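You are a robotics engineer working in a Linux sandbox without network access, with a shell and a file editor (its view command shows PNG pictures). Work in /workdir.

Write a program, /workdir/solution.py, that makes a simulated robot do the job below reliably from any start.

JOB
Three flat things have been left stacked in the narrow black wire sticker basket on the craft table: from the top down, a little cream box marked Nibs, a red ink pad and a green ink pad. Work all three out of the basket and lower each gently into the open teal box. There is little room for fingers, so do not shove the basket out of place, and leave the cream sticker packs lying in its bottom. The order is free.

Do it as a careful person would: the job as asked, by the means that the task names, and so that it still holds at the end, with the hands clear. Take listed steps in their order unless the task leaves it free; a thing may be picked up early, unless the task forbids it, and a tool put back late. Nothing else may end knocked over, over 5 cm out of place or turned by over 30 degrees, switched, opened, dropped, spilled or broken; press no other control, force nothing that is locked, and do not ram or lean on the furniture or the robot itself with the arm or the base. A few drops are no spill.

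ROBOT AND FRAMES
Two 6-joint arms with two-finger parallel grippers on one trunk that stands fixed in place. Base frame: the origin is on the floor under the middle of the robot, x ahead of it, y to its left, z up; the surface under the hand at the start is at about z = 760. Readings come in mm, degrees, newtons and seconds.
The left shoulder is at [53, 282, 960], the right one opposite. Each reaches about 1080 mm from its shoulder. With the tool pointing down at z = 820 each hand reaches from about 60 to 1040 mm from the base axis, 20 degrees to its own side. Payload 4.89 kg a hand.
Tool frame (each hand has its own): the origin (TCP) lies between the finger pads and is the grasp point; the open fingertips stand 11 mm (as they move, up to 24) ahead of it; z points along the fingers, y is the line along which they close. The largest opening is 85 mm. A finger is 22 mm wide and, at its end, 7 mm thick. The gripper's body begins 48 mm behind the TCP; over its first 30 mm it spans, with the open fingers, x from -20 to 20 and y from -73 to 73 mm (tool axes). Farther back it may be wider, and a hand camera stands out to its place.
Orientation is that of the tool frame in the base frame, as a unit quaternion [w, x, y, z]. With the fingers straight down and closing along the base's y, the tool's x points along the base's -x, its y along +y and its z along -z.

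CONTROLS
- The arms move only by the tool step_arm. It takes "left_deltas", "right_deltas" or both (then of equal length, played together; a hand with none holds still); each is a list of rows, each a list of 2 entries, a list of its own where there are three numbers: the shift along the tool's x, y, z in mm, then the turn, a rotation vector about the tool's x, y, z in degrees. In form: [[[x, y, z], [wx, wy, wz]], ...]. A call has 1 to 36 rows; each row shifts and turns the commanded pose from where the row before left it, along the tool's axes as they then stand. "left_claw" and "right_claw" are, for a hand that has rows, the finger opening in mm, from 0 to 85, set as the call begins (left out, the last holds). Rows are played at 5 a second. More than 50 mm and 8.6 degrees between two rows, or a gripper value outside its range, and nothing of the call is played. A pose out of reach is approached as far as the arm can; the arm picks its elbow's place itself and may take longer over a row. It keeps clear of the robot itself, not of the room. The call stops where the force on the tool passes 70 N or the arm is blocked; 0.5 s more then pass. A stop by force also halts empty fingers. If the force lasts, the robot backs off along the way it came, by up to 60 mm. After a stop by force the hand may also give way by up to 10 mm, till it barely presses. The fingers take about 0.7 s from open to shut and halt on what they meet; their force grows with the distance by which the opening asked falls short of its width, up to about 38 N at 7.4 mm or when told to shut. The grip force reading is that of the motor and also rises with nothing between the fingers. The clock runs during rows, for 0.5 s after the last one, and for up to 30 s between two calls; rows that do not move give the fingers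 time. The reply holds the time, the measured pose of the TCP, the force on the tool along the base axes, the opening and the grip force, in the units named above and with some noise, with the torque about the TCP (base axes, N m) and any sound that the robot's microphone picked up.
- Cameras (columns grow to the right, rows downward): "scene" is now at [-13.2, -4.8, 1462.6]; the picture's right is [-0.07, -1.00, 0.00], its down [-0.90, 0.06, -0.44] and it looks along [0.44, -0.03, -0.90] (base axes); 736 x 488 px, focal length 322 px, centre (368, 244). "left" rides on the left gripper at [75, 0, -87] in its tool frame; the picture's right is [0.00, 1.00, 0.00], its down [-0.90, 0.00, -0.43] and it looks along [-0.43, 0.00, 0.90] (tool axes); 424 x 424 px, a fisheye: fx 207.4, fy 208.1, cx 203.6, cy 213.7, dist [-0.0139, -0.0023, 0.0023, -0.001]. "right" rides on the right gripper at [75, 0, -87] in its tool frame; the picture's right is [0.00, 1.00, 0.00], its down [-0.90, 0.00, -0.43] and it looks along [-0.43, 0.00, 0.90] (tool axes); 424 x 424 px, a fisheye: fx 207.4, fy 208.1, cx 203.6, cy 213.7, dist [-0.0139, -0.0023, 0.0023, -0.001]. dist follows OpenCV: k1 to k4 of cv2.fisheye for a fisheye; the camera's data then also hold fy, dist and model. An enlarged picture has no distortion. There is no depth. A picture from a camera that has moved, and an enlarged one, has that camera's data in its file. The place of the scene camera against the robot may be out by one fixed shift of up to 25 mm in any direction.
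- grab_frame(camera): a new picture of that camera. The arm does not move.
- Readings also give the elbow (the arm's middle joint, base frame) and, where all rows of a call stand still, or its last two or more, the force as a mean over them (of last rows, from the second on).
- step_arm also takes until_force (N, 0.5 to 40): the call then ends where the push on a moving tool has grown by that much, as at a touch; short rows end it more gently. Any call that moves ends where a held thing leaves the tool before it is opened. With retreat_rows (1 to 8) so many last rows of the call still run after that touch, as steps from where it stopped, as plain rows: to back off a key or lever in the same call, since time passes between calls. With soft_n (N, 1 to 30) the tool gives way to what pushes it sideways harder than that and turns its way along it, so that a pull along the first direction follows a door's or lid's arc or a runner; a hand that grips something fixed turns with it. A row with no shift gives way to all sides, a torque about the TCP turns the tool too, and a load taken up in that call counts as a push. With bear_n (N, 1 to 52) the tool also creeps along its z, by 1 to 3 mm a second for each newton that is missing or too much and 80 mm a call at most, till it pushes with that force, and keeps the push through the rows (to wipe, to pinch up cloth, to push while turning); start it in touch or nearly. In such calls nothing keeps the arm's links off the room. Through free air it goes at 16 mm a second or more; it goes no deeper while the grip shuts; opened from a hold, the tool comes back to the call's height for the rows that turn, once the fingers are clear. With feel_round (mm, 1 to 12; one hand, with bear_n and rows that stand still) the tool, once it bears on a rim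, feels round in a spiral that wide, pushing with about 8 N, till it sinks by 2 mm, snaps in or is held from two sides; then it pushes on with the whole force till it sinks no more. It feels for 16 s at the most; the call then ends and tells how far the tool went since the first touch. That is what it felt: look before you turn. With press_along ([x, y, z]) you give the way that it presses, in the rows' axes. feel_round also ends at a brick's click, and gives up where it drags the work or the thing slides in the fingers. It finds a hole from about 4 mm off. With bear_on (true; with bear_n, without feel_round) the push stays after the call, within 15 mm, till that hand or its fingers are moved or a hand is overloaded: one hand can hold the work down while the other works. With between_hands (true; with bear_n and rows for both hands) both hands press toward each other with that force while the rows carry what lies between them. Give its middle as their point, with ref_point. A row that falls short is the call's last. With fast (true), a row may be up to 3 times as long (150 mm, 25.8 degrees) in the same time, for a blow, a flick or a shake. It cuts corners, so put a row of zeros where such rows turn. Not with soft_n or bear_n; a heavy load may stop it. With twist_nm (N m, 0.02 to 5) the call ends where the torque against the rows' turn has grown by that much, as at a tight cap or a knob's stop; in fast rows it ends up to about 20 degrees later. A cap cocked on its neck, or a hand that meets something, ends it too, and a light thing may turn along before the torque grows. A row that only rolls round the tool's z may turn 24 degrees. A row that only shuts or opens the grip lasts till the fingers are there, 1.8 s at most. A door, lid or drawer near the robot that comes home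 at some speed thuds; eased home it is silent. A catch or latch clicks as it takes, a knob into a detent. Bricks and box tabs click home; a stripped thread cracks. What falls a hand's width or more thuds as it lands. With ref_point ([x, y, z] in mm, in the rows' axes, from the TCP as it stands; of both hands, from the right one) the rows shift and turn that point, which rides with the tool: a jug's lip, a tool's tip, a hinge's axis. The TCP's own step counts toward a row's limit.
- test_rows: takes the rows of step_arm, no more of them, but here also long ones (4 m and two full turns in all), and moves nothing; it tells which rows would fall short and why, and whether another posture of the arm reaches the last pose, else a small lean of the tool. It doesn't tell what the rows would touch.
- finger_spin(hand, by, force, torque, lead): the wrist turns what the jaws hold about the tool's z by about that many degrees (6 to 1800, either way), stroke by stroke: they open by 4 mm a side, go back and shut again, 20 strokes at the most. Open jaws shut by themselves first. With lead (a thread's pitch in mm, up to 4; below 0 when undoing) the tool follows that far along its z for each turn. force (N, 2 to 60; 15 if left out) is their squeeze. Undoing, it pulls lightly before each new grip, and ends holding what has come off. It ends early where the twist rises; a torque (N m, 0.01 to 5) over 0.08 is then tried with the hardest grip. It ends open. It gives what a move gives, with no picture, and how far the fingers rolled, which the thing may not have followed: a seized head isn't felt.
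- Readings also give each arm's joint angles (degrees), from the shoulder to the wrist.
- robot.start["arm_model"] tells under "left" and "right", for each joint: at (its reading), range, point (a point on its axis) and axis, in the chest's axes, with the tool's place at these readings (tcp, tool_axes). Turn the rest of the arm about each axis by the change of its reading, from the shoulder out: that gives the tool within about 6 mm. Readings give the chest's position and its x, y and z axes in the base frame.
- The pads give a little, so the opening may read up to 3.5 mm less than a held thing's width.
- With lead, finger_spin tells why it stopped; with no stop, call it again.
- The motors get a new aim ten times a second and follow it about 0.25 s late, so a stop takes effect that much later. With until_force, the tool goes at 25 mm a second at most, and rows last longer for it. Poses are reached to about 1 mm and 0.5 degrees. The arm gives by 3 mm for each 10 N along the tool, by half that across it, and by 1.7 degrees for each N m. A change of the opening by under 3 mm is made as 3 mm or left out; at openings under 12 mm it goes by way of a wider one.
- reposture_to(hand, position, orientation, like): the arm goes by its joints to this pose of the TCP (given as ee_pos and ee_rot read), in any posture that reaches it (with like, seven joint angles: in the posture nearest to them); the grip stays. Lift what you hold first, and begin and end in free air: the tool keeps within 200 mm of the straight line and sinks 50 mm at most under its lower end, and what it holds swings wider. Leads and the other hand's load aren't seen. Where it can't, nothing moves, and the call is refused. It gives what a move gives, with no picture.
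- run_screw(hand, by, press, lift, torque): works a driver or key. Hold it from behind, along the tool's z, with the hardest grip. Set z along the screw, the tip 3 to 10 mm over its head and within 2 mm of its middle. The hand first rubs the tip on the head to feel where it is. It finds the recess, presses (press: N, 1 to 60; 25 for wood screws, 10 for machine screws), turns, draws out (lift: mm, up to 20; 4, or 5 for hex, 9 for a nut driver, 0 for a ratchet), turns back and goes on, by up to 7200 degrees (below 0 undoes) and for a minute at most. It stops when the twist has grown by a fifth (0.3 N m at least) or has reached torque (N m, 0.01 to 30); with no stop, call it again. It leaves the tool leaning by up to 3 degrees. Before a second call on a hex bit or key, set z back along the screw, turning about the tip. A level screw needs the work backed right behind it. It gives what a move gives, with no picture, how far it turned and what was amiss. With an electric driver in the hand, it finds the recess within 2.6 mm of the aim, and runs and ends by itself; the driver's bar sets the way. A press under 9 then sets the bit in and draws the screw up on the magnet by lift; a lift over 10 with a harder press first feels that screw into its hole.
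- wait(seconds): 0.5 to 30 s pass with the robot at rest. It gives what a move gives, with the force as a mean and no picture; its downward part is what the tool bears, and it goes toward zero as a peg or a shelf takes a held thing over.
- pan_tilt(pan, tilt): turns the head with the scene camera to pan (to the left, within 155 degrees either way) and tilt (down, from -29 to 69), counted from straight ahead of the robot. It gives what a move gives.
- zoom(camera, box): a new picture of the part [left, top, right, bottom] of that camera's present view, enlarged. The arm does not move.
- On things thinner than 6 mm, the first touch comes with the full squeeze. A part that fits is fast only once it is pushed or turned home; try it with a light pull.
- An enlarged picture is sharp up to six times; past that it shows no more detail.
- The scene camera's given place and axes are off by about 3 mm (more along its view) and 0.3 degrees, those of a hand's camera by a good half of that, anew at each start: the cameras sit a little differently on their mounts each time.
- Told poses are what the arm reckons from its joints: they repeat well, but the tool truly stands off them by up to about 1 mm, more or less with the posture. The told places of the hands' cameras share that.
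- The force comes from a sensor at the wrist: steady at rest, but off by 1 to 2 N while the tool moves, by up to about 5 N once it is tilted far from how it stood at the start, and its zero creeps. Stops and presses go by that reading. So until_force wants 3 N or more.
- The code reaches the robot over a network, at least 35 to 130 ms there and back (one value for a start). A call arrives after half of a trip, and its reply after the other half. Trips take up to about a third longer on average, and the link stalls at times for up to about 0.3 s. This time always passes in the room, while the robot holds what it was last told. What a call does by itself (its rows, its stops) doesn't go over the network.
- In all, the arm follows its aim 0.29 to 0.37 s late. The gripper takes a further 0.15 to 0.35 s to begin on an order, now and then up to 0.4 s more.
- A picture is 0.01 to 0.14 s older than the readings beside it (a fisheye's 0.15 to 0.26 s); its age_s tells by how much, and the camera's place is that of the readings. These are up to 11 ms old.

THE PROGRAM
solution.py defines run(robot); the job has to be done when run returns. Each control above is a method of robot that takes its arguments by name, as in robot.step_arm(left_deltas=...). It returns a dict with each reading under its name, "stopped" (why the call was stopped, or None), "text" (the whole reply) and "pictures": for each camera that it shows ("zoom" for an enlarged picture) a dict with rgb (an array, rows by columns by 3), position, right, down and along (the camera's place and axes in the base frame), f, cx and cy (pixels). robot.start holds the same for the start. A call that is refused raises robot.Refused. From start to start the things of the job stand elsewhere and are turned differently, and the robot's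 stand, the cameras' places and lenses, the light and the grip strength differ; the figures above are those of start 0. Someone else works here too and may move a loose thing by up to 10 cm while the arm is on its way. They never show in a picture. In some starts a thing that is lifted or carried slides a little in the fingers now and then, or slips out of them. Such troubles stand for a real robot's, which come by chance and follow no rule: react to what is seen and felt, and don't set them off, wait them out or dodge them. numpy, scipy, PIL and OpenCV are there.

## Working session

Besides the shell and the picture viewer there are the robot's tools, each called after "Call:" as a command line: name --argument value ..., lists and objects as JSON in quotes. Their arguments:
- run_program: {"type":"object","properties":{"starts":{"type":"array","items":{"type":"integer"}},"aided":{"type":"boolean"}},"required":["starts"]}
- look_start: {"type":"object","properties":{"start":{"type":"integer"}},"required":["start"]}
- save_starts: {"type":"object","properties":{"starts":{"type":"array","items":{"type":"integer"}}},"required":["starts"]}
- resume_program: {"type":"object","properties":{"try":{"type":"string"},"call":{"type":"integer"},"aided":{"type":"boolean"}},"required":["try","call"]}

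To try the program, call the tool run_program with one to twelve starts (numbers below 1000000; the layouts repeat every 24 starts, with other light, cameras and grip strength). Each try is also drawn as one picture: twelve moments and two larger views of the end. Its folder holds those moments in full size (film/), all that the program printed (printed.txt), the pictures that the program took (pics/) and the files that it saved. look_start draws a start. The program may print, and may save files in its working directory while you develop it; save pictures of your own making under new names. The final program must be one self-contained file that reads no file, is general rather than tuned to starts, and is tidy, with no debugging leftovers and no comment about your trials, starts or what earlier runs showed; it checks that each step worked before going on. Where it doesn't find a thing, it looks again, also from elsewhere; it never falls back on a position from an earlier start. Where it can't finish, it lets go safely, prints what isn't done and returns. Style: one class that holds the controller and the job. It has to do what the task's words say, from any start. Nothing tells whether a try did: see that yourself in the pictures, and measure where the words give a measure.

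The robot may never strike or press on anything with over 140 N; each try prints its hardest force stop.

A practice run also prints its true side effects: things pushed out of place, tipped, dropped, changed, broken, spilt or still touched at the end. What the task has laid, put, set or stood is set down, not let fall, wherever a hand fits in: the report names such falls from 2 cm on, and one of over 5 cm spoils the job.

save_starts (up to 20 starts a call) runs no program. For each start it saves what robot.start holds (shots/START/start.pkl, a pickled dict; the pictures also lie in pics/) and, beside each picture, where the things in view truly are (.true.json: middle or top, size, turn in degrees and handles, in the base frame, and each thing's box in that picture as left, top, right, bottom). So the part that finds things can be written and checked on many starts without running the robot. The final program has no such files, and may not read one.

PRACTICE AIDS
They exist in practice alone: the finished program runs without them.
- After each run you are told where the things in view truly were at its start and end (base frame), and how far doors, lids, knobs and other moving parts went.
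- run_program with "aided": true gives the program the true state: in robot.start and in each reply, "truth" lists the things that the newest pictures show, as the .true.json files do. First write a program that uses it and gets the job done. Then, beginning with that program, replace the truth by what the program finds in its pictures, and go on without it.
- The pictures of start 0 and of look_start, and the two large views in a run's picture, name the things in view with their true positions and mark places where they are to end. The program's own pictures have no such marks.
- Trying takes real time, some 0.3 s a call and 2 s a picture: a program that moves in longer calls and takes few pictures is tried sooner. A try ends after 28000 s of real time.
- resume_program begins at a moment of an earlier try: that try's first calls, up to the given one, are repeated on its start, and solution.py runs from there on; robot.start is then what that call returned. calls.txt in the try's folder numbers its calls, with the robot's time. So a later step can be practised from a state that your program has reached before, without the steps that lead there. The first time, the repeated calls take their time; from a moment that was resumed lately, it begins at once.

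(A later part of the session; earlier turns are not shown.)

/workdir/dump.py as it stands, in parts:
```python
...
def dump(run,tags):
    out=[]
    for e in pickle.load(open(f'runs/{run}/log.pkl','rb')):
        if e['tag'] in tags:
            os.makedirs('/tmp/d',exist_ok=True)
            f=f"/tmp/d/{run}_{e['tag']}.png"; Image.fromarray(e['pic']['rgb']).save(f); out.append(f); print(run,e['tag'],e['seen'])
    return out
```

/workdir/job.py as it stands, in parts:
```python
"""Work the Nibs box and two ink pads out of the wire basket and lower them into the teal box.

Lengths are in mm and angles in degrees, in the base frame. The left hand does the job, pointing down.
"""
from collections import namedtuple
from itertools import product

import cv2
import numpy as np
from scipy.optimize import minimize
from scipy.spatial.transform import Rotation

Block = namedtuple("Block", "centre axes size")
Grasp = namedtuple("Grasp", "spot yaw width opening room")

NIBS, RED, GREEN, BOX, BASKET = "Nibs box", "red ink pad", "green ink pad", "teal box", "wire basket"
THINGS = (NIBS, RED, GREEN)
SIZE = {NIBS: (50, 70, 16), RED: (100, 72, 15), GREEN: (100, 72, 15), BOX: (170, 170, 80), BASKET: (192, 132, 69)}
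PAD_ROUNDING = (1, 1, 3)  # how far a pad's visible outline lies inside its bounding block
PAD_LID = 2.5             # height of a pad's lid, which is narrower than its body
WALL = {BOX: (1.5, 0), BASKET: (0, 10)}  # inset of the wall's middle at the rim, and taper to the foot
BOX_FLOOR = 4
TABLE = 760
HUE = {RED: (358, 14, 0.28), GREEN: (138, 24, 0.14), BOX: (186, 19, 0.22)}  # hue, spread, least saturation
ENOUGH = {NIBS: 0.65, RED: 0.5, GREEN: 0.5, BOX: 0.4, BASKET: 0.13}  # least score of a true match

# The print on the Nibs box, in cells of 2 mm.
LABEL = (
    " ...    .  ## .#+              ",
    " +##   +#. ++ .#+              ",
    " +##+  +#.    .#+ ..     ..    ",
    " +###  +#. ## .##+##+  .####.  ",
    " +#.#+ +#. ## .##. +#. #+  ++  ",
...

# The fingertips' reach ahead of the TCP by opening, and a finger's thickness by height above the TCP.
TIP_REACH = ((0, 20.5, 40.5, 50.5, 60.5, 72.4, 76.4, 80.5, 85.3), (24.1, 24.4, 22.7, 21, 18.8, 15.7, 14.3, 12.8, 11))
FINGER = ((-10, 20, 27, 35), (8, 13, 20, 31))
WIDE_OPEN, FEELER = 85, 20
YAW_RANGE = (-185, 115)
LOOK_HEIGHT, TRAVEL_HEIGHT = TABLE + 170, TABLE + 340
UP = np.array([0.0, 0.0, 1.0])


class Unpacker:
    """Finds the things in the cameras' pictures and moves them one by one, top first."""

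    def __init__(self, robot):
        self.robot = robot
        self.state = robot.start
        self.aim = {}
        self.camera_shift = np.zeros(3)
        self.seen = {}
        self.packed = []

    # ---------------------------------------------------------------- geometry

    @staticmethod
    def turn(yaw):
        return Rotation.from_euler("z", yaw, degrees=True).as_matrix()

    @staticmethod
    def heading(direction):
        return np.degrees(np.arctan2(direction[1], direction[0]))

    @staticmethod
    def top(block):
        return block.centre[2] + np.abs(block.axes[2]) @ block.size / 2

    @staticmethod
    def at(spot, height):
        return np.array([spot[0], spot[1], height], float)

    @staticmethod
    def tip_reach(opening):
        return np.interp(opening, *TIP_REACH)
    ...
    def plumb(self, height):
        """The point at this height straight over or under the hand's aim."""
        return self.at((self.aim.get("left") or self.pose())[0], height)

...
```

```bash
cd /workdir && cp job.py job_v1.py && python - <<'EOF'
old=open('job_v1.py').read()
label=old[old.index('# The print on the Nibs box'):old.index('# The fingertips')]
new='''"""Work the Nibs box and two ink pads out of the wire basket and lower them into the teal box.

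Lengths are in mm and angles in degrees, in the base frame. The left hand does the job. A hand's "frame" has its
z from the fingertips to the wrist, its y along the travel of the jaws and the hand camera on its -x side.
"""
from collections import namedtuple
from itertools import product

import cv2
import numpy as np
from scipy.optimize import minimize
from scipy.spatial.transform import Rotation

Block = namedtuple("Block", "centre axes size")
Grip = namedtuple("Grip", "spot frame width opening")

NIBS, RED, GREEN, BOX, BASKET = "Nibs box", "red ink pad", "green ink pad", "teal box", "wire basket"
PRINT = "print on the Nibs box"
THINGS = (NIBS, RED, GREEN)
SIZE = {NIBS: (50, 70, 16), PRINT: (50, 70, 16), RED: (100, 72, 15), GREEN: (100, 72, 15),
        BOX: (170, 170, 80), BASKET: (192, 132, 69)}
PAD_ROUNDING = (1, 1, 1.5)  # how far a pad's visible outline lies inside its bounding block
WALL = {BOX: (1.5, 0), BASKET: (0, 10)}  # inset of the wall's middle at the rim, and taper to the foot
BOX_FLOOR = 4
TABLE = 760
HUE = {RED: (358, 14, 0.28), GREEN: (138, 24, 0.14), BOX: (186, 19, 0.22)}  # hue, spread, least saturation
ENOUGH = {PRINT: 0.65, NIBS: 0.3, RED: 0.4, GREEN: 0.4, BOX: 0.4, BASKET: 0.05}  # least score of a true match

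''' + label + '''# The fingertips' reach ahead of the TCP by opening, and a finger's thickness by height above the TCP.
TIP_REACH = ((0, 20.5, 40.5, 50.5, 60.5, 72.4, 76.4, 80.5, 85.3), (24.1, 24.4, 22.7, 21, 18.8, 15.7, 14.3, 12.8, 11))
FINGER = ((-10, 20, 27, 35), (8, 13, 20, 31))
WIDE_OPEN, FEELER = 85, 20
MOST_YAW, MOST_LEAN = 112, 40
LOOK_HEIGHT, TRAVEL_HEIGHT = TABLE + 170, TABLE + 340
UP = np.array([0.0, 0.0, 1.0])
TO_TOOL = np.array([-1, 1, -1])


class Unpacker:
    """Finds the things in the cameras' pictures and moves them one by one, top first."""

    def __init__(self, robot):
        self.robot = robot
        self.state = robot.start
        self.aim = {}
        self.camera_shift = np.zeros(3)
        self.seen = {}
        self.packed = []
        self.bumps = []
        self.grip = None

    # ---------------------------------------------------------------- geometry

    @staticmethod
    def spin(vector):
        return Rotation.from_rotvec(vector, degrees=True).as_matrix()

    def turn(self, yaw):
        return self.spin(yaw * UP)

    @staticmethod
    def heading(direction):
        return np.degrees(np.arctan2(direction[1], direction[0]))

    @staticmethod
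    def slant(axes):
        """The smallest turn, as a rotation vector, that would bring the third axis plumb."""
        axis = np.cross(axes[:, 2] * np.copysign(1, axes[2, 2]), UP)
        return axis / (np.linalg.norm(axis) + 1e-9) * np.degrees(np.arccos(min(abs(axes[2, 2]), 1)))

    @staticmethod
    def top(block):
        return block.centre[2] + np.abs(block.axes[2]) @ block.size / 2

    def bottom(self, block):
        return 2 * block.centre[2] - self.top(block)

    @staticmethod
    def at(spot, height):
        return np.array([spot[0], spot[1], height], float)

    @staticmethod
    def beyond(block, points):
        """How far points lie outside a block, along each of its axes."""
        return np.abs((points - block.centre) @ block.axes) - block.size / 2

    @staticmethod
    def fill(block):
        """Points all through a block."""
        return (np.indices((11, 11, 2)).reshape(3, -1).T / (10, 10, 1) - 0.5) * block.size @ block.axes.T + block.centre

    @staticmethod
    def tip_reach(opening):
        return np.interp(opening, *TIP_REACH)

    def inside(self, name, holder):
        return bool(np.all(self.beyond(self.seen[holder], self.seen[name].centre) < 0))

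    def table(self):
        return self.bottom(self.seen[BASKET]) if BASKET in self.seen else TABLE

    # ------------------------------------------------------------------ motion

    def pose(self, hand="left"):
        """Position and frame of a hand: those last commanded, unless it was halted on its way there."""
        return self.aim.get(hand) or self.reading(hand)

    def reading(self, hand="left"):
        w, x, y, z = self.state[hand + "_ee_rot"]
        return np.array(self.state[hand + "_ee_pos"], float), Rotation.from_quat([x, y, z, w]).as_matrix() * TO_TOOL

    def play(self, stops, hand="left", claw=None, **options):
        """Take the hand through (position, frame, mm a row) stops. Returns why it was halted, or None."""
        position, frame = self.pose(hand)
        self.aim.pop(hand, None)
        rows = []
        for goal, goal_frame, step in stops:
            spin = Rotation.from_matrix(frame.T @ goal_frame).as_rotvec(degrees=True)
            distance = np.linalg.norm(goal - position)
            rolling = distance + np.linalg.norm(spin[:2]) < 1e-3
            count = int(max(distance / step, np.linalg.norm(spin) / (20 if rolling else 8))) + 1
            for _ in range(count):
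                rows.append(np.round(np.array([frame.T @ (goal - position), spin]) * TO_TOOL / count, 3).tolist())
                frame = frame @ self.spin(spin / count)
            position = goal
        if claw is not None:
            options[hand + "_claw"] = float(claw)
        for first in range(0, len(rows), 36):
            self.state = self.robot.step_arm(**{hand + "_deltas": rows[first:first + 36]}, **options)
            if self.state["stopped"]:
                return self.state["stopped"]
        if np.linalg.norm(self.reading(hand)[0] - position) < 4:
            self.aim[hand] = position, frame
        return None

    def move(self, goal, frame=None, claw=None):
        """Move through free air, and make sure that the hand got there."""
        for _ in range(2):
            position, now = self.pose()
            frame = now if frame is None else frame
            yaws = self.heading(now[:, 0]), self.heading(frame[:, 0])
            halfway = [((position + goal) / 2, self.turn(np.mean(yaws)), 40)] if np.ptp(yaws) > 130 else []
            halted = self.play(halfway + [(goal, frame, 40)], claw=claw)
            if halted:
                raise RuntimeError(halted)
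            if "left" in self.aim:
                return
        raise RuntimeError("the hand does not get to where it should go")

    def rise(self, height):
        if self.pose()[0][2] < height - 3:
            self.move(self.at(self.pose()[0], height))

    def creep(self, goal, force, step=5):
        """Go slowly toward a point. Returns whether the hand met something on the way."""
        return bool(self.play([(goal, self.pose()[1], step)], until_force=force))

    def set_opening(self, opening):
        self.state = self.robot.step_arm(left_deltas=[[[0, 0, 0], [0, 0, 0]]] * 3, left_claw=float(opening))

    def holding(self):
        return abs(self.state["left_opening"] - self.grip.width) < 4 and self.state["left_grip_force"] > 10

    # ------------------------------------------------------------------ vision

    def picture(self):
        pic = dict(self.robot.grab_frame(camera="left")["pictures"]["left"])
        pic["position"] = pic["position"] + self.reading()[1] @ self.camera_shift
        return pic

    @staticmethod
    def sample(pic, image, points):
        """The image's values where the picture shows these points."""
        rays = points - pic["position"]
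        x, y, z = rays @ pic["right"], rays @ pic["down"], rays @ pic["along"]
        if pic.get("model") == "fisheye":
            radius = np.hypot(x, y) + 1e-9
            angle = np.arctan2(radius, z)
            scale = angle * np.polyval([*pic["dist"][::-1], 1], angle * angle) / radius
        else:
            scale = 1 / np.maximum(z, 1e-3)
        cols, rows = pic["cx"] + pic["f"] * x * scale, pic["cy"] + pic.get("fy", pic["f"]) * y * scale
        return cv2.remap(image, *(np.atleast_2d(c).astype(np.float32) for c in (cols, rows)), cv2.INTER_LINEAR)

    @staticmethod
    def likeness(rgb, name):
        """Per pixel, how much it has the thing's colour or, for print and wire, is a thin dark line."""
        high, low = rgb.max(2), rgb.min(2)
        if name in (PRINT, BASKET):
            ground = cv2.morphologyEx(high, cv2.MORPH_CLOSE, np.ones((15, 15), np.uint8))
            return (ground - high) / (ground + 20)
        white = rgb[(high > np.percentile(high, 75)) & (high < 252) & (low > 0.8 * high)]
        white = np.median(white, axis=0) if len(white) > 100 else np.full(3, 200, np.float32)
        rgb = cv2.GaussianBlur(rgb, (0, 0), 0.6) * white.mean() / white
        hue, saturation, value = cv2.split(cv2.cvtColor(rgb, cv2.COLOR_RGB2HSV))
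        if name == NIBS:
            yellow = ((rgb[..., 0] + rgb[..., 1]) / 2 - rgb[..., 2]) / (value + 1)
            return np.clip((yellow - 0.008) / 0.02, 0, 1) * (saturation < 0.11) * (value > 0.35 * white.mean())
        middle, spread, least = HUE[name]
        return (np.abs((hue - middle + 180) % 360 - 180) < spread) & (saturation > least) & (saturation * value > 9)

    def evidence(self, pic, name, blur):
        """A picture's likeness to a thing, smoothed over so many pixels."""
        if name not in pic:
            pic[name] = self.likeness(pic["rgb"].astype(np.float32), name).astype(np.float32)
        if (name, blur) not in pic:
            pic[name, blur] = cv2.GaussianBlur(pic[name], (0, 0), blur)
        return pic[name, blur]

    @staticmethod
    def pixel_size(pic, point):
        return np.linalg.norm(pic["position"] - point) / pic["f"]

    @staticmethod
    def probe(name, block, eye, gap):
        """Points in the block's own frame, weighted by whether evidence is to be expected there or not."""
        half = block.size / 2 - (PAD_ROUNDING if name in (RED, GREEN) else 0)
        if name == PRINT:
            ink = np.array([[" .+#".index(c) for c in row] for row in LABEL], np.float32)
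            ink = cv2.GaussianBlur(ink, (0, 0), gap / 4)
            cells = 2.0 * np.indices(ink.shape).reshape(2, -1).T - np.array(ink.shape) + 1
            return np.c_[cells, np.full(len(cells), half[2])], ink.ravel() - ink.mean()
        eye = block.axes.T @ (eye - block.centre)
        points, outward = [], []
        for (k, i, j), a, b in product(((0, 1, 2), (1, 0, 2), (2, 0, 1)), (-1, 1), (-1, 1)):
            on_rim = k < 2 and b > 0
            on_outline = (a * eye[i] > half[i]) != (b * eye[j] > half[j])
            if on_rim if name == BASKET else on_outline:
                edge = np.zeros((int(half[k] / 1.5), 3))
                edge[:, k] = np.linspace(-0.88, 0.88, len(edge)) * half[k]
                edge[:, [i, j]] = a * half[i], b * half[j]
                normal = np.cross(np.eye(3)[k], edge[0] - eye)
                points.append(edge)
                outward.append(np.tile(normal * np.sign(normal @ edge[0]) / np.linalg.norm(normal), (len(edge), 1)))
        points, outward = np.vstack(points), np.vstack(outward) * gap
        offsets, weights = ((0, -2, 2), (1, -0.5, -0.5)) if name == BASKET else ((-1, 1), (1, -1))
        return np.vstack([points + o * outward for o in offsets]), np.repeat(weights, len(points)) / len(points)

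    def scorer(self, pics, name, block, pixels):
        """A function that tells how well the pictures agree with a pose close to the block's."""
        views = [(pic, self.evidence(pic, name, pixels / 2),
                  *self.probe(name, block, pic["position"], pixels * self.pixel_size(pic, block.centre))) for pic in pics]

        def score(pose):
            total = 0
            for pic, image, points, weights in views:
                found = self.sample(pic, image, points @ pose.axes.T + pose.centre)[0]
                norm = np.linalg.norm(found - found.mean()) * np.linalg.norm(weights) + 1e-6 if name == PRINT else 1
                total += found @ weights / norm
            return total / len(views)
        return score

    def fit(self, pics, name, block, free="xyzw", scales=None):
        """Fit a pose to pictures, coarse to fine; x, y, z are shifts and u, v, w turns. Returns score and pose."""
        def moved(start, values):
            change = np.zeros(6)
            change[["xyzuvw".index(c) for c in free]] = values
            return Block(start.centre + change[:3], self.spin(change[3:]) @ start.axes, start.size)

        for pixels in scales or ((2.5, 1.5) if name in (PRINT, BASKET) else (5, 3, 1.5)):
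            score = self.scorer(pics, name, block, pixels)
            simplex = np.vstack([np.zeros(len(free)), pixels * np.eye(len(free))])
            best = minimize(lambda values: -score(moved(block, values)), simplex[0], method="Nelder-Mead",
                            options={"initial_simplex": simplex, "xatol": 0.1 * pixels, "fatol": 1e-3})
            block = moved(block, best.x)
        return score(block), block

    def level_guesses(self, pic, name, around, reach, tops):
        """The likeliest level poses of a thing near a spot, with its top at one of the given heights."""
        size = np.array(SIZE[name], float)
        cell, gap, yaws = {PRINT: (2, 4, range(0, 360, 10)), BOX: (4, 8, range(0, 90, 6)),
                           BASKET: (2.5, 2.5, range(0, 180, 3))}.get(name, (2.5, 5, range(0, 180, 9)))
        margin = int((np.hypot(*size[:2]) / 2 + 2 * gap) / cell) + 2
        span = int(reach / cell) + margin
        grid = (np.moveaxis(np.indices((2 * span + 1,) * 2), 0, -1) - span) * cell + np.asarray(around)[:2]
        points, weights = self.probe(name, Block(np.zeros(3), np.eye(3), size), 1e4 * UP, gap)
        blur = gap / (4 if name == PRINT else 2) / self.pixel_size(pic, self.at(around, np.mean(tops)))
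        image = self.evidence(pic, name, blur)
        plans = [self.sample(pic, image, np.dstack([grid, np.full(grid.shape[:2], top)])) for top in tops]
        peaks = []
        for yaw in yaws:
            stencil, area = np.zeros((2, 2 * margin + 1, 2 * margin + 1), np.float32)
            cells = tuple(np.rint((points @ self.turn(yaw).T)[:, :2] / cell).astype(int).T + margin)
            np.add.at(stencil, cells, weights)
            np.add.at(area, cells, 1 / len(weights))
            for top, plan in zip(tops, plans):
                scores = cv2.matchTemplate(plan, stencil, cv2.TM_CCORR)
                if name == PRINT:
                    mean, square = (cv2.matchTemplate(p, area, cv2.TM_CCORR) for p in (plan, plan * plan))
                    scores /= np.sqrt(np.abs(square - mean * mean) + 1e-3)
                for _ in range(3):
                    _, score, _, (col, row) = cv2.minMaxLoc(scores)
                    cv2.circle(scores, (col, row), 5, -1, -1)
                    peaks.append((score, self.at(grid[row + margin, col + margin], top - size[2] / 2), yaw))
        chosen = []
        for _, centre, yaw in sorted(peaks, key=lambda peak: -peak[0]):
            if len(chosen) < 5 and all(np.linalg.norm((centre - other.centre)[:2]) > 12 for other in chosen):
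                chosen.append(Block(centre, self.turn(yaw), size))
        return chosen

    def tumbled_guesses(self, pics, name, around, reach):
        """The likeliest poses at any slant, tried where the pictures agree on a patch of the thing's colour."""
        steps = np.arange(-reach, reach, 6.0)
        grid = np.stack(np.meshgrid(steps + around[0], steps + around[1], np.arange(5, 110, 6) + self.table()), -1)
        grid = grid.reshape(len(steps), -1, 3)
        votes = sum(np.sqrt(self.sample(pic, self.evidence(pic, name, 12), grid)) for pic in pics)
        attitudes = [self.turn(towards) @ self.spin((0, tilt, 0)) @ self.turn(yaw) for tilt, towards, yaw
                     in product((20, 45, 70, 90), range(0, 360, 20), (0, 45, 90, 135))]
        guesses = []
        for _ in range(3):
            seed = grid[np.unravel_index(votes.argmax(), votes.shape)]
            votes[np.linalg.norm((grid - seed)[..., :2], axis=2) < 30] = 0
            blocks = [Block(seed, axes, np.array(SIZE[name], float)) for axes in attitudes]
            guesses += sorted(blocks, key=lambda block: -self.scorer(pics, name, block, 8)(block))[:5]
        return guesses

    def find_thing(self, pics, name, around, reach):
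        """The pose of one of the three things as several pictures show it, or None."""
        tops = self.table() + np.arange(15, 100, 14)
        for cue in (PRINT, NIBS) if name == NIBS else (name,):
            guesses = [self.fit(pics[:1], cue, guess)[1] for guess in self.level_guesses(pics[0], cue, around, reach, tops)]
            level = max((self.fit(pics, cue, guess) for guess in guesses), key=lambda fit: fit[0])
            fits = [level, self.fit(pics, cue, level[1], "xyzuvw")]
            if cue != PRINT and fits[1][0] < 0.7:
                rough = [self.fit(pics, cue, guess, "xyzuvw", (8, 5))
                         for guess in self.tumbled_guesses(pics, cue, around, reach)]
                fits += [self.fit(pics, cue, block, "xyzuvw") for _, block in sorted(rough, key=lambda fit: -fit[0])[:4]]
            fits = [fit for fit in fits if self.bottom(fit[1]) > self.table() - 10 and self.top(fit[1]) < LOOK_HEIGHT]
            score, block = max(fits, key=lambda fit: fit[0], default=(0, None))
            if score > ENOUGH[cue]:
                slant = self.slant(block.axes)
                if np.linalg.norm(slant) < 6:
                    block = self.fit(pics, cue, block._replace(axes=self.spin(slant) @ block.axes), scales=(1.5,))[1]
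                return block, cue
        return None, None

    def find_holder(self, pic, name, around, reach):
        """The pose of the basket or the box as one picture shows it, or None."""
        guesses = self.level_guesses(pic, name, around, reach, [self.table() + SIZE[name][2]])
        fits = [self.fit([pic], name, guess, "xyw") for guess in guesses]
        if name == BASKET and name not in self.seen:
            fits = [fit for fit in fits if self.shows_pads(pic, fit[1])]
        score, block = max(fits, key=lambda fit: fit[0], default=(0, None))
        return block if score > ENOUGH[name] else None

    def shows_pads(self, pic, basket):
        points = self.fill(Block(basket.centre + 15 * UP, basket.axes, np.array([100, 60, 0])))
        return sum(self.sample(pic, self.evidence(pic, name, 0.5), points).mean() for name in (RED, GREEN)) > 0.1

    # ----------------------------------------------------------------- looking

    def look(self, spot, height=LOOK_HEIGHT, yaw=0):
        """A picture with the open hand over a spot."""
        self.rise(min(height, LOOK_HEIGHT))
        self.move(self.at(spot, height), self.turn(yaw), WIDE_OPEN)
        return self.picture()

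    def views(self, spot, height):
        """Pictures of a spot from three sides; the hand stays about the basket and the box, where the air is free."""
        centres = [self.seen[name].centre[:2] for name in WALL]
        low, high = np.min(centres, axis=0) - (120, 60), np.max(centres, axis=0) + (50, 120)
        return [self.look(np.clip(spot[:2] + offset, low, high), height) for offset in ((50, 0), (0, -65), (0, 65))]

    def overviews(self):
        """Pictures of the table: by the head, then by the hand from high up, then by the turned head."""
        self.rise(TRAVEL_HEIGHT)
        yield dict(self.robot.grab_frame(camera="scene")["pictures"]["scene"])
        for spot in ((450, 250), (450, 0), (650, 150)):
            yield self.look(spot, TRAVEL_HEIGHT + 100)
        for pan, tilt in ((25, 55), (-25, 55), (0, 40)):
            self.state = self.robot.pan_tilt(pan=pan, tilt=tilt)
            yield dict(self.robot.grab_frame(camera="scene")["pictures"]["scene"])

    def survey(self, *names):
        """Find the basket or the box from afar and confirm each from above."""
        missing = list(names)
        for overview in self.overviews():
            for name in tuple(missing):
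                block = self.find_holder(overview, name, (550, 0), 500)
                if block is not None:
                    block = self.find_holder(self.look(block.centre, TRAVEL_HEIGHT), name, block.centre, 150)
                if block is not None:
                    self.seen[name] = block
                    missing.remove(name)
            if not missing:
                return
        raise RuntimeError(f"the {missing[0]} is not to be seen")

    def calibrate(self):
        """Measure the hand camera's sideways mounting error: it changes sign when the hand is turned round."""
        for _ in range(3):
            places = []
            for yaw in (90, -90):
                pic = self.look(self.seen[BASKET].centre, yaw=yaw)
                self.update(pic, BASKET)
                places.append(self.fit([pic], BASKET, self.seen[BASKET])[1])
            shift = (places[0].centre - places[1].centre) / 2
            if np.linalg.norm(shift) < 8:
                self.camera_shift += self.reading()[1].T @ self.at(shift, 0)
                self.seen[BASKET] = places[1]._replace(centre=places[1].centre + shift)
                return
            self.survey(BASKET)

    def update(self, pic, name):
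        """Bring the pose of the basket or the box up to date. Returns whether the picture shows it."""
        block = self.find_holder(pic, name, self.seen[name].centre, 130)
        if block is not None:
            shift = self.at(block.centre - self.seen[name].centre, 0)
            for moved in self.packed if name == BOX else ():
                self.seen[moved] = self.seen[moved]._replace(centre=self.seen[moved].centre + shift)
            self.seen[name] = block
        return block is not None

    def locate(self, name, spot):
        """Look for a thing at a spot, then all about the basket and the box. Returns the cue that showed it."""
        self.seen.pop(name, None)
        basket, box = self.seen[BASKET].centre, self.seen[BOX].centre
        for place, height in ((spot, LOOK_HEIGHT), ((basket + box) / 2, LOOK_HEIGHT + 40), (basket, LOOK_HEIGHT + 40),
                              (box, LOOK_HEIGHT + 40), ((basket + box) / 2, TRAVEL_HEIGHT)):
            pics = self.views(place, height)
            block, cue = self.find_thing(pics, name, place, 0.8 * (height - TABLE))
            if block is not None and (height > LOOK_HEIGHT or np.linalg.norm((block.centre - place)[:2]) > 30):
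                pics = self.views(block.centre, LOOK_HEIGHT)
                block, cue = self.find_thing(pics, name, block.centre, 60)
            if block is not None:
                for holder in WALL:
                    if np.linalg.norm(self.seen[holder].centre - block.centre) < 200:
                        self.update(pics[0], holder)
                self.seen[name] = block
                return cue
        return None

    # ---------------------------------------------------------------- planning

    def walls(self):
        """Points on the walls of the basket and the box."""
        along = np.linspace(-1, 1, 40)
        ring = np.vstack([np.c_[along, np.full(40, side)][:, order] for side in (-1, 1) for order in ([0, 1], [1, 0])])
        points = []
        for (name, (inset, taper)), level in product(WALL.items(), np.linspace(0, 1, 6)):
            centre, axes, size = self.seen[name]
            outline = np.c_[ring * (size[:2] / 2 - inset - taper * level), np.full(len(ring), (0.5 - level) * size[2])]
            points.append(outline @ axes.T + centre)
        return np.vstack(points)

    def others(self, name):
        """Points in the other things, as they were last seen."""
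        return np.vstack([np.zeros((0, 3))] + [self.fill(self.seen[other]) for other in THINGS
                                               if other != name and other in self.seen])

    def clearance(self, points, grip):
        """The least room between points and a hand that has come in along its own axis."""
        x, y, height = ((points - grip.spot) @ grip.frame).T
        beside = np.maximum(np.abs(x) - np.interp(height, (15, 27), (11, 20)),
                            np.abs(y) - grip.opening / 2 - np.interp(height, *FINGER))
        fingers = np.maximum(beside, -self.tip_reach(grip.opening) - height)
        camera = np.maximum.reduce([np.abs(x + 60) - 45, np.abs(y) - 30, 63 - height])
        return min(fingers.min(), camera.min()) - 1.5

    def grips(self, name):
        """Ways to take a thing between two opposite faces, each with a cost for how awkward and insecure it is."""
        block = self.seen[name]
        ground = self.bottom(block) - (0 if name == GREEN or not self.inside(name, BASKET) else 1.2)
        for across, side, pitch in product(np.flatnonzero(block.size < WIDE_OPEN - 8), (-1, 1), range(-30, 31, 15)):
            width, jaws = block.size[across], side * block.axes[:, across]
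            if abs(jaws[2]) > np.sin(np.radians(MOST_LEAN)):
                continue
            ahead = np.cross(jaws, UP) / np.linalg.norm(jaws[:2])
            frame = np.c_[ahead, jaws, np.cross(ahead, jaws)] @ self.spin((0, pitch, 0))
            yaw, lean = self.heading(ahead), np.linalg.norm(self.slant(frame))
            if abs(yaw) > MOST_YAW or lean > MOST_LEAN or frame[0, 2] > 0.3:
                continue
            askew = np.linalg.norm(self.slant(frame.T @ block.axes))
            slides = [np.linspace(-0.3, 0.3, 7) * length if k != across and length > 20 else (0,)
                      for k, length in enumerate(block.size)]
            for slide, wish in product(product(*slides), (16, 9, 4)):
                point = block.centre + block.axes @ slide
                depth = min(wish, (point[2] - ground - np.abs(frame[2, :2]) @ (11, width / 2)) / frame[2, 2])
                spot = point + (self.tip_reach(width) - depth) * frame[:, 2]
                if depth > 2.5 and ((self.fill(block) - spot) @ frame[:, 2]).max() < 40:
                    cost = (np.linalg.norm((point - block.centre)[:2]) / 20 + abs(yaw) / 120 + lean / 40 + askew / 25
                            - min(depth, 12) / 3 - 0.5 * (across == 1))
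                    yield cost, Grip(spot, frame, width, width)

    def plan_grip(self, name):
        """The best grip that leaves the fingers room, or None."""
        points = np.vstack([self.walls(), self.others(name), *self.bumps])
        points = points[np.linalg.norm((points - self.seen[name].centre)[:, :2], axis=1) < 200]
        points = np.vstack([points, -UP])
        best, choice = -np.inf, None
        for (cost, grip), spare in product(sorted(self.grips(name), key=lambda option: option[0]), (10, 7, 4)):
            if 4 - cost > best:
                grip = grip._replace(opening=grip.width + spare)
                room = min(self.clearance(points, grip), spare / 2, 4)
                if room > 0.5 and room - cost > best:
                    best, choice = room - cost, grip
        return choice

    def carried(self, name, grip):
        """The held thing's pose when the hand has this pose."""
        block, turn = self.seen[name], grip.frame @ self.grip.frame.T
        return Block(grip.spot + turn @ (block.centre - self.grip.spot), turn @ block.axes, block.size)

    def plan_rest(self, name):
        """The hand's pose that lays the held thing in the box, level and well borne, with room for the fingers.

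        The thing is to travel end first: if it slips out on the way, it can then be taken by the same two faces.
        """
        box, walls, others = self.seen[BOX], self.walls(), self.others(name)
        points = np.vstack([walls, others])
        points = points[self.beyond(box, points)[:, :2].max(1) < 5]
        slant = self.slant(self.grip.frame.T @ self.seen[name].axes)
        course = self.heading(box.centre - self.seen[BASKET].centre)
        leans = {min(lean, np.linalg.norm(slant)) for lean in range(0, MOST_LEAN, 12)}
        options = []
        for lean, yaw, shift in product(leans, range(-105, 106, 15), product(range(-40, 41, 20), repeat=2)):
            frame = self.turn(yaw) @ self.spin(slant * lean / (np.linalg.norm(slant) + 1e-9))
            thing = self.carried(name, self.grip._replace(spot=np.zeros(3), frame=frame))
            centre = self.at(box.centre + box.axes @ (*shift, 0), 0)
            thing, spot = thing._replace(centre=centre), centre - thing.centre
            body = self.fill(thing)
            margin = -self.beyond(box, body)[:, :2].max() - 3
            if margin < 6 or frame[0, 2] > 0.1 or frame[1, 2] < -0.2:
                continue
            below = np.linalg.norm(body[::6, None, :2] - others[None, :, :2], axis=2) < 8
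            ground = np.where(below, others[:, 2], 0).max(1, initial=self.bottom(box) + BOX_FLOOR)
            rest = Grip(spot + (ground - body[::6, 2]).max() * UP, frame, self.grip.width, self.grip.width + 9)
            cost = ((ground.max() - ground.mean()) / 2 + np.hypot(*shift) / 10 + (np.linalg.norm(slant) - lean) / 4
                    + abs((yaw - course + 90) % 180 - 90) / 15 + abs(yaw - self.heading(self.grip.frame[:, 0])) / 200
                    + abs(yaw - course) / 200 + 3 * max(4 - self.clearance(points, rest), 0))
            options.append((cost, rest))
        return min(options, key=lambda option: option[0])[1]

    # ---------------------------------------------------------------- handling

    def touch(self, name, yaw):
        """Bring the nearly shut fingers down on a thing. Returns by how much it is higher than it seemed."""
        block = self.seen[name]
        surface = block.centre[2] + np.min((block.size / 2 + np.abs(self.turn(yaw)[:, :2].T @ block.axes).T @ (11, 17)
                                            * (np.abs(block.axes[2]) < 1 - 1e-6) * (block.size < 20))
                                           / (np.abs(block.axes[2]) + 1e-9))
        expected = min(surface, self.top(block)) + self.tip_reach(FEELER)
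        self.move(self.at(block.centre, self.pose()[0][2]), self.turn(yaw), FEELER)
        self.move(self.at(block.centre, expected + 14))
        if not self.creep(self.at(block.centre, expected - 12), force=3, step=3):
            raise RuntimeError("the fingers felt nothing where it was seen")
        return self.reading()[0][2] - expected

    def nudge(self, name):
        """Press lightly on a thing and draw it a little away from the nearest wall."""
        block, walls = self.seen[name], self.walls()
        gaps = np.linalg.norm(np.maximum(self.beyond(block, walls), 0), axis=1)
        away = self.at(block.centre - walls[gaps < gaps.min() + 8].mean(0), 0)
        self.touch(name, 0)
        position, frame = self.pose()
        self.play([(position, frame, 1)] * 4 + [(position + 14 * away / np.linalg.norm(away), frame, 2)], bear_n=8)
        self.aim.clear()
        self.bumps.clear()

    def clear_height(self):
        return max(self.top(block) for block in self.seen.values())

    def pick(self, name, cue, grip):
        """Take hold of a thing; the height of a level one is felt first, so as to grip it, and it alone, deeply."""
        block, error = self.seen[name], 0
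        if np.linalg.norm(self.slant(block.axes)) < 1:
            error = self.touch(name, self.heading(grip.frame[:, 0]))
            if cue == PRINT:
                self.camera_shift += error * UP
                self.seen = {key: seen._replace(centre=seen.centre + error * UP) for key, seen in self.seen.items()}
            self.seen[name] = block._replace(centre=block.centre + error * UP)
            grip = grip._replace(spot=grip.spot + error * UP)
        above = grip.spot + grip.frame[:, 2] * (self.clear_height() + 40 - grip.spot[2]) / grip.frame[2, 2]
        self.rise(above[2])
        self.move(above, grip.frame)
        self.set_opening(grip.opening)
        score, now = self.fit([self.picture()], cue, self.seen[name], "xyw")
        if score < 0.6 * ENOUGH[cue] or np.linalg.norm(now.centre - self.seen[name].centre) > 8:
            raise RuntimeError("it is no longer where it was")
        if self.creep(grip.spot, force=5) and np.linalg.norm(self.reading()[0] - grip.spot) > 2.5:
            tips = np.array([[0, side * (grip.opening / 2 + 4), 2 - self.tip_reach(grip.opening)] for side in (-1, 1)])
            self.bumps.append(self.reading()[0] + tips @ grip.frame.T)
            raise RuntimeError("a finger met something on the way down")
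        self.grip = grip._replace(spot=self.reading()[0])
        self.set_opening(0)
        if not self.holding():
            self.set_opening(grip.opening)
            raise RuntimeError("the fingers did not close on it")

    def convey(self, stops):
        """Move with a thing in the fingers."""
        halted = self.play(stops)
        if halted or not self.holding():
            raise RuntimeError("the hand met something" if halted and self.holding() else "it slipped from the fingers")

    def carry(self, name):
        """Lift the held thing just over the rims, take it across and lower it until it rests in the box."""
        rest = self.plan_rest(name)
        hang = max(grip.spot[2] - self.bottom(self.carried(name, grip)) for grip in (self.grip, rest))
        rims = max(self.top(block) for other, block in self.seen.items() if other != name)
        height = rims + max(hang, self.tip_reach(rest.width)) + 16
        lifted = self.at(self.grip.spot, height)
        stops = [(lifted, self.grip.frame, 20), (lifted, rest.frame, 20)]
        for _ in range(4):
            before = self.seen[BOX].centre
            self.convey(stops + [(self.at(rest.spot, height), rest.frame, 45)])
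            if not self.update(self.picture(), BOX):
                raise RuntimeError("the box is not where it was")
            if np.linalg.norm(self.seen[BOX].centre - before) < 5:
                break
            rest, stops = self.plan_rest(name), []
        self.convey([(rest.spot + 20 * UP, rest.frame, 30)])
        if not self.creep(rest.spot - 45 * UP, force=3.5) or not self.holding():
            raise RuntimeError("it did not come to rest in the box")
        self.grip = None
        self.set_opening(min(rest.opening, WIDE_OPEN))

    def put_back(self):
        """Return whatever is still in the fingers to where it was taken, and get the hand clear."""
        self.state = self.robot.wait(seconds=1)
        if self.grip and self.holding():
            self.rise(LOOK_HEIGHT)
            self.move(self.at(self.grip.spot, LOOK_HEIGHT), self.grip.frame)
            self.creep(self.grip.spot - 5 * UP, force=3.5)
            self.set_opening(self.grip.opening)
        self.grip = None
        self.rise(LOOK_HEIGHT)

    # ----------------------------------------------------------------- the job

    def covered(self, name):
        block, others = self.seen[name], self.others(name)
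        return bool(np.any((self.beyond(block, others)[:, :2].max(1) < 0) & (others[:, 2] > self.top(block))))

    def transfer(self, name, may_nudge):
        """Get one thing into the box, starting afresh from what is seen whenever a step fails."""
        spot = self.seen.get(name, self.seen[BASKET]).centre
        for _ in range(6):
            try:
                cue = self.locate(name, spot)
                if cue is None:
                    return
                spot = self.seen[name].centre
                if self.inside(name, BOX):
                    self.packed.append(name)
                    return
                grip = self.plan_grip(name)
                if self.covered(name) or grip is None and not may_nudge:
                    return
                if grip is None:
                    self.nudge(name)
                    continue
                self.pick(name, cue, grip)
                self.bumps.clear()
                self.carry(name)
            except RuntimeError as trouble:
                print(f"{name}: {trouble}; looking again")
                self.put_back()
            spot = self.pose()[0]

    def park_right_hand(self):
        position, frame = self.pose("right")
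        height = max(position[2], TABLE + 490)
        self.play([(self.at(position, height), frame, 40), (np.array([650, -450, height]), frame, 40)], hand="right")

    def run(self):
        try:
            self.park_right_hand()
            self.survey(BOX, BASKET)
            self.calibrate()
            for attempt, name in product(range(4), THINGS):
                if name not in self.packed:
                    self.transfer(name, may_nudge=attempt > 0)
            self.rise(LOOK_HEIGHT + 80)
        except (RuntimeError, self.robot.Refused) as trouble:
            print(f"Stopping: {trouble}")
            self.put_back()
        missing = [name for name in THINGS if name not in self.packed]
        print("Not in the teal box: " + ", ".join(missing) if missing else "All three things lie in the teal box.")


def run(robot):
    Unpacker(robot).run()
'''
open('job.py','w').write(new)
EOF
cat > dev.py <<'EOF'


# ---- development logging
import pickle, time as _time
INJECT = 0
TN={NIBS:'tin of nibs',RED:'red ink pad',GREEN:'green ink pad',BOX:'open gift box',BASKET:'wire basket'}
class Spy:
    def __init__(s, robot):
        s.r = robot; s.start = robot.start; s.Refused = robot.Refused; s.lines = []; s.pics = []; s.T = {}; s.t = 0; s.carry = []; s.dz = 0; s.note(robot.start)
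        s.rng = np.random.default_rng(int(robot.start['pictures']['scene']['rgb'].sum()) + INJECT); s.dropped = {}; s.finds = []; s.rep = robot.start
    def note(s, rep):
        s.now = {t['name']: t for t in rep.get('truth') or []}
        s.T.update(s.now)
    def truth(s, name):
        t = s.T.get(TN.get(name, TN[NIBS]))
        return f"T{[int(c) for c in t['centre']]} y{t['yaw']:.0f} t{t['tilt']}" + ('' if t['name'] in s.now else '?') if t else ''
    def inject(s, f, a):
        rows = a['left_deltas']; s.dropped[s.name] = 1
        far = [i for i, r in enumerate(rows) if np.linalg.norm(r[0]) > 21]
        k = s.rng.choice(far[:-1]) if far[:-1] and s.rng.random() < 0.85 else s.rng.integers(1, len(rows) - 1)
        u = s.rng.random(); row = np.array(rows[k])
        rep = f(left_deltas=rows[:k] + [(row * u).tolist()])
        if rep['stopped']: return rep
        p = np.round(rep['left_ee_pos']); w = min(rep['left_opening'] + 4, 85)
        f(left_deltas=[(row * s.rng.uniform(0, .5)).tolist()] * 2 + [[[0, 0, 0], [0, 0, 0]]], left_claw=w)
        f(left_deltas=[[[0, 0, -30], [0, 0, 0]]] * 2)
        rep = dict(f(left_deltas=[[[0, 0, 0], [0, 0, 0]]] * 3, left_claw=0)); rep['stopped'] = 'injected'
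        s.carry.append(f"INJ@{p[:2]}")
        return rep
    def __getattr__(s, k):
        f = getattr(s.r, k)
        def call(**a):
            if INJECT and k == 'step_arm' and s.__dict__.get('lifting') and s.name not in s.dropped and s.rng.random() < CHANCE[THINGS.index(s.name)]: rep = s.inject(f, a)
            else:
                if s.__dict__.get('lifting'): s.dropped[s.name] = 1
                rep = f(**a)
            s.lifting = a.get('left_claw') == 0
            s.note(rep)
            if 'left_ee_pos' in rep:
                s.t = rep['time_s']; s.rep = rep
                o = {x: (len(y) if x.endswith('deltas') else y) for x, y in a.items()}
                snd = [l for l in rep['text'].split('\n') if 'thud' in l or 'sound' in l]
                rel = ''
                if s.now:
                    p = np.array(rep['left_ee_pos']); t = s.now.get(TN.get(s.__dict__.get('name')))
                    if t and np.linalg.norm(np.array(t['centre']) - p) < 50 and rep['left_grip_force'] > 5:
                        dz = t['centre'][2] - p[2]; rel = f" rel{np.round(np.array(t['centre']) - p, 1)} tilt{t['tilt']}"
                        if a.get('left_claw') == 0: s.carry.append(f"| {t['name'][0]}"); s.dz = dz
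                        elif s.dz - dz > 1.8: s.carry.append(f"slide{s.dz - dz:.0f}@{p[2]:.0f}"); s.dz = dz
                if 'left the tool' in (rep['stopped'] or ''): s.carry.append(f"LEFT@{np.round(rep['left_ee_pos'])}")
                snd = ('THUD' if snd else '') + rel
                s.lines.append(f"{s.t:6.1f} {k} {o} -> {rep['left_ee_pos']} F{rep['left_wrist_force']} o{rep['left_opening']} g{rep['left_grip_force']} {(rep['stopped'] or '')[:40]} {snd or ''}")
            else:
                s.pics.append(dict(pic=list(rep['pictures'].values())[0], T=dict(s.T), now=list(s.now), t=s.t)); s.lines.append(f'   pic {len(s.pics)-1}')
            return rep
        return call
CHANCE = (1, 1, 1)
def show(x):
    if isinstance(x, Block): return f"B{x.centre.round(1)} y{Unpacker.heading(x.axes[:,0]):.1f} t{np.linalg.norm(Unpacker.slant(x.axes)):.0f} up{x.axes[2].round(2)}"
    if isinstance(x, Grip): return f"G{x.spot.round(1)} y{Unpacker.heading(x.frame[:,0]):.0f} z{x.frame[:,2].round(2)} w{x.width} o{x.opening}"
    if isinstance(x, (tuple, list)): return '(' + ' '.join(show(y) for y in x) + ')'
    if isinstance(x, dict): return 'pic'
    if isinstance(x, (np.ndarray, float, np.floating)): return str(np.round(x, 2))
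    return str(x)
def logged(name):
    f = getattr(Unpacker, name)
    def g(self, *a, **k):
        depth = self.__dict__.setdefault('_stack', []); depth.append(name); t0 = _time.process_time()
        if name == 'pick': self.robot.name = a[0]
        try: r = f(self, *a, **k)
        finally: depth.pop()
        if name == 'fit' and depth and depth[-1].startswith('find'): self._best = r[0]; return r
        what = a[1] if name in ('fit', 'find_thing', 'find_holder') else a[0]; extra = ''
        if name.startswith('find'): extra = self.robot.truth(what)
        if name == 'find_thing':
            if r[0] is not None: extra = f"s{self.scorer(a[0], r[1], r[0], 1.5)(r[0]):.2f} " + extra
            self.robot.finds.append(dict(pics=[{q: v for q, v in p.items() if isinstance(q, str) and q not in SIZE} for p in a[0]], args=a[1:], seen={n: tuple(b) for n, b in self.seen.items()}, T=dict(self.robot.T), now=list(self.robot.now), got=r[0] and tuple(r[0])))
        self.robot.lines.append(f"   {name} {what} = {show(r)} {extra} [{_time.process_time()-t0:.2f}s]")
        return r
    setattr(Unpacker, name, g)
for _n in ('fit', 'find_thing', 'find_holder', 'plan_grip', 'plan_rest', 'touch', 'nudge', 'pick'):
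    logged(_n)
def run(robot):
    spy = Spy(robot); job = Unpacker(spy)
    try: job.run()
    finally:
        print('t', spy.t, *spy.carry)
        open('lines.txt', 'w').write('\n'.join(spy.lines)); pickle.dump(spy.pics, open('pics.pkl', 'wb')); pickle.dump(spy.finds, open('finds.pkl', 'wb'))
EOF
cat job.py dev.py > solution.py && python -c "import solution" && wc -l job.py
```

```text
709 job.py
```

Call:
run_program --starts '[0]' --aided true

```text
start 0: the program ran to its end; ended at 188 s after 137 calls; force stops 0; side effects: none; picture: runs/015_start0/film.png
truly, at the start (base frame, mm): tin of nibs middle [370.0, 180.0, 830.0], turned 90.0 degrees; open gift box middle [449.0, -156.0, 800.0], turned 177.0 degrees; red ink pad middle [370.0, 180.0, 814.0], turned -180.0 degrees; green ink pad middle [370.0, 180.0, 799.0], turned -180.0 degrees; corner rounder lever middle [404.0, -354.0, 1082.0], turned to -0.0 degrees (shut 0.0, open 82.0); sage notebook middle [610.0, 171.0, 864.0], turned 128.0 degrees; sage notebook middle [620.0, 179.0, 864.0], turned 128.0 degrees; sage notebook middle [600.0, 164.0, 864.0], turned 128.0 degrees; corner rounder ram middle [422.0, -400.0, 987.0], slid to -0.0 (shut 0.0, open 70.0); box of push pins middle [510.0, 210.0, 787.0], turned 95.0 degrees; wire easel middle [611.0, 172.0, 825.0], turned 128.0 degrees; thick notebook middle [655.0, 15.0, 877.0], turned 100.0 degrees; corner rounder die middle [422.0, -400.0, 872.0], slid to -0.0 (shut 0.0, open 34.0); wire basket middle [375.0, 175.0, 795.0], turned 90.0 degrees; sticker pack middle [375.0, 175.0, 785.0], turned 90.0 degrees; memo pad middle [750.0, -340.0, 764.0], turned 86.0 degrees
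truly, at the end (base frame, mm): tin of nibs middle [444.0, -197.0, 772.0], turned 0.0 degrees; open gift box middle [449.0, -156.0, 800.0], turned 177.0 degrees; red ink pad middle [447.0, -155.0, 783.0], turned -89.0 degrees; green ink pad middle [448.0, -151.0, 798.0], turned 106.0 degrees; thick notebook middle [655.0, 15.0, 877.0], turned 100.0 degrees; corner rounder lever middle [404.0, -354.0, 1082.0], turned to -0.0 degrees (shut 0.0, open 82.0); corner rounder ram middle [422.0, -400.0, 987.0], slid to -0.0 (shut 0.0, open 70.0); sage notebook middle [600.0, 164.0, 864.0], turned 128.0 degrees; corner rounder die middle [422.0, -400.0, 872.0], slid to -0.0 (shut 0.0, open 34.0); eyelet setter lever middle [394.0, -584.0, 1068.0], turned to -0.0 degrees (shut 0.0, open 82.0); sage notebook middle [610.0, 171.0, 864.0], turned 128.0 degrees; sage notebook middle [620.0, 179.0, 864.0], turned 128.0 degrees; wire basket middle [375.0, 175.0, 795.0], turned 90.0 degrees; sticker pack middle [375.0, 175.0, 785.0], turned 90.0 degrees; sticker pack middle [375.0, 175.0, 771.0], turned 88.0 degrees; corner rounder middle [419.0, -400.0, 869.0], turned 90.0 degrees
truly, parts that move: corner rounder lever turns from 0 (shut) to 82 (open) degrees: -0 at the start, -0 to -0 on the way, -0 at the end; corner rounder ram slides from 0 (shut) to 70 (open) mm: -0 at the start, -0 to -0 on the way, -0 at the end; corner rounder die slides from 0 (shut) to 34 (open) mm: -0 at the start, -0 to -0 on the way, -0 at the end; eyelet setter lever turns from 0 (shut) to 82 (open) degrees: -0 at the start, -0 to -0 on the way, -0 at the end; eyelet setter ram slides from 0 (shut) to 70 (open) mm: -0 at the start, -0 to -0 on the way, -0 at the end; eyelet setter die slides from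 0 (shut) to 34 (open) mm: -0 at the start, -0 to -0 on the way, -0 at the end
red ink pad: it slipped from the fingers; looking again
red ink pad: it is no longer where it was; looking again
All three things lie in the teal box.
t 188.3 | t | r LEFT@[425. -63. 873.] | r | g
```

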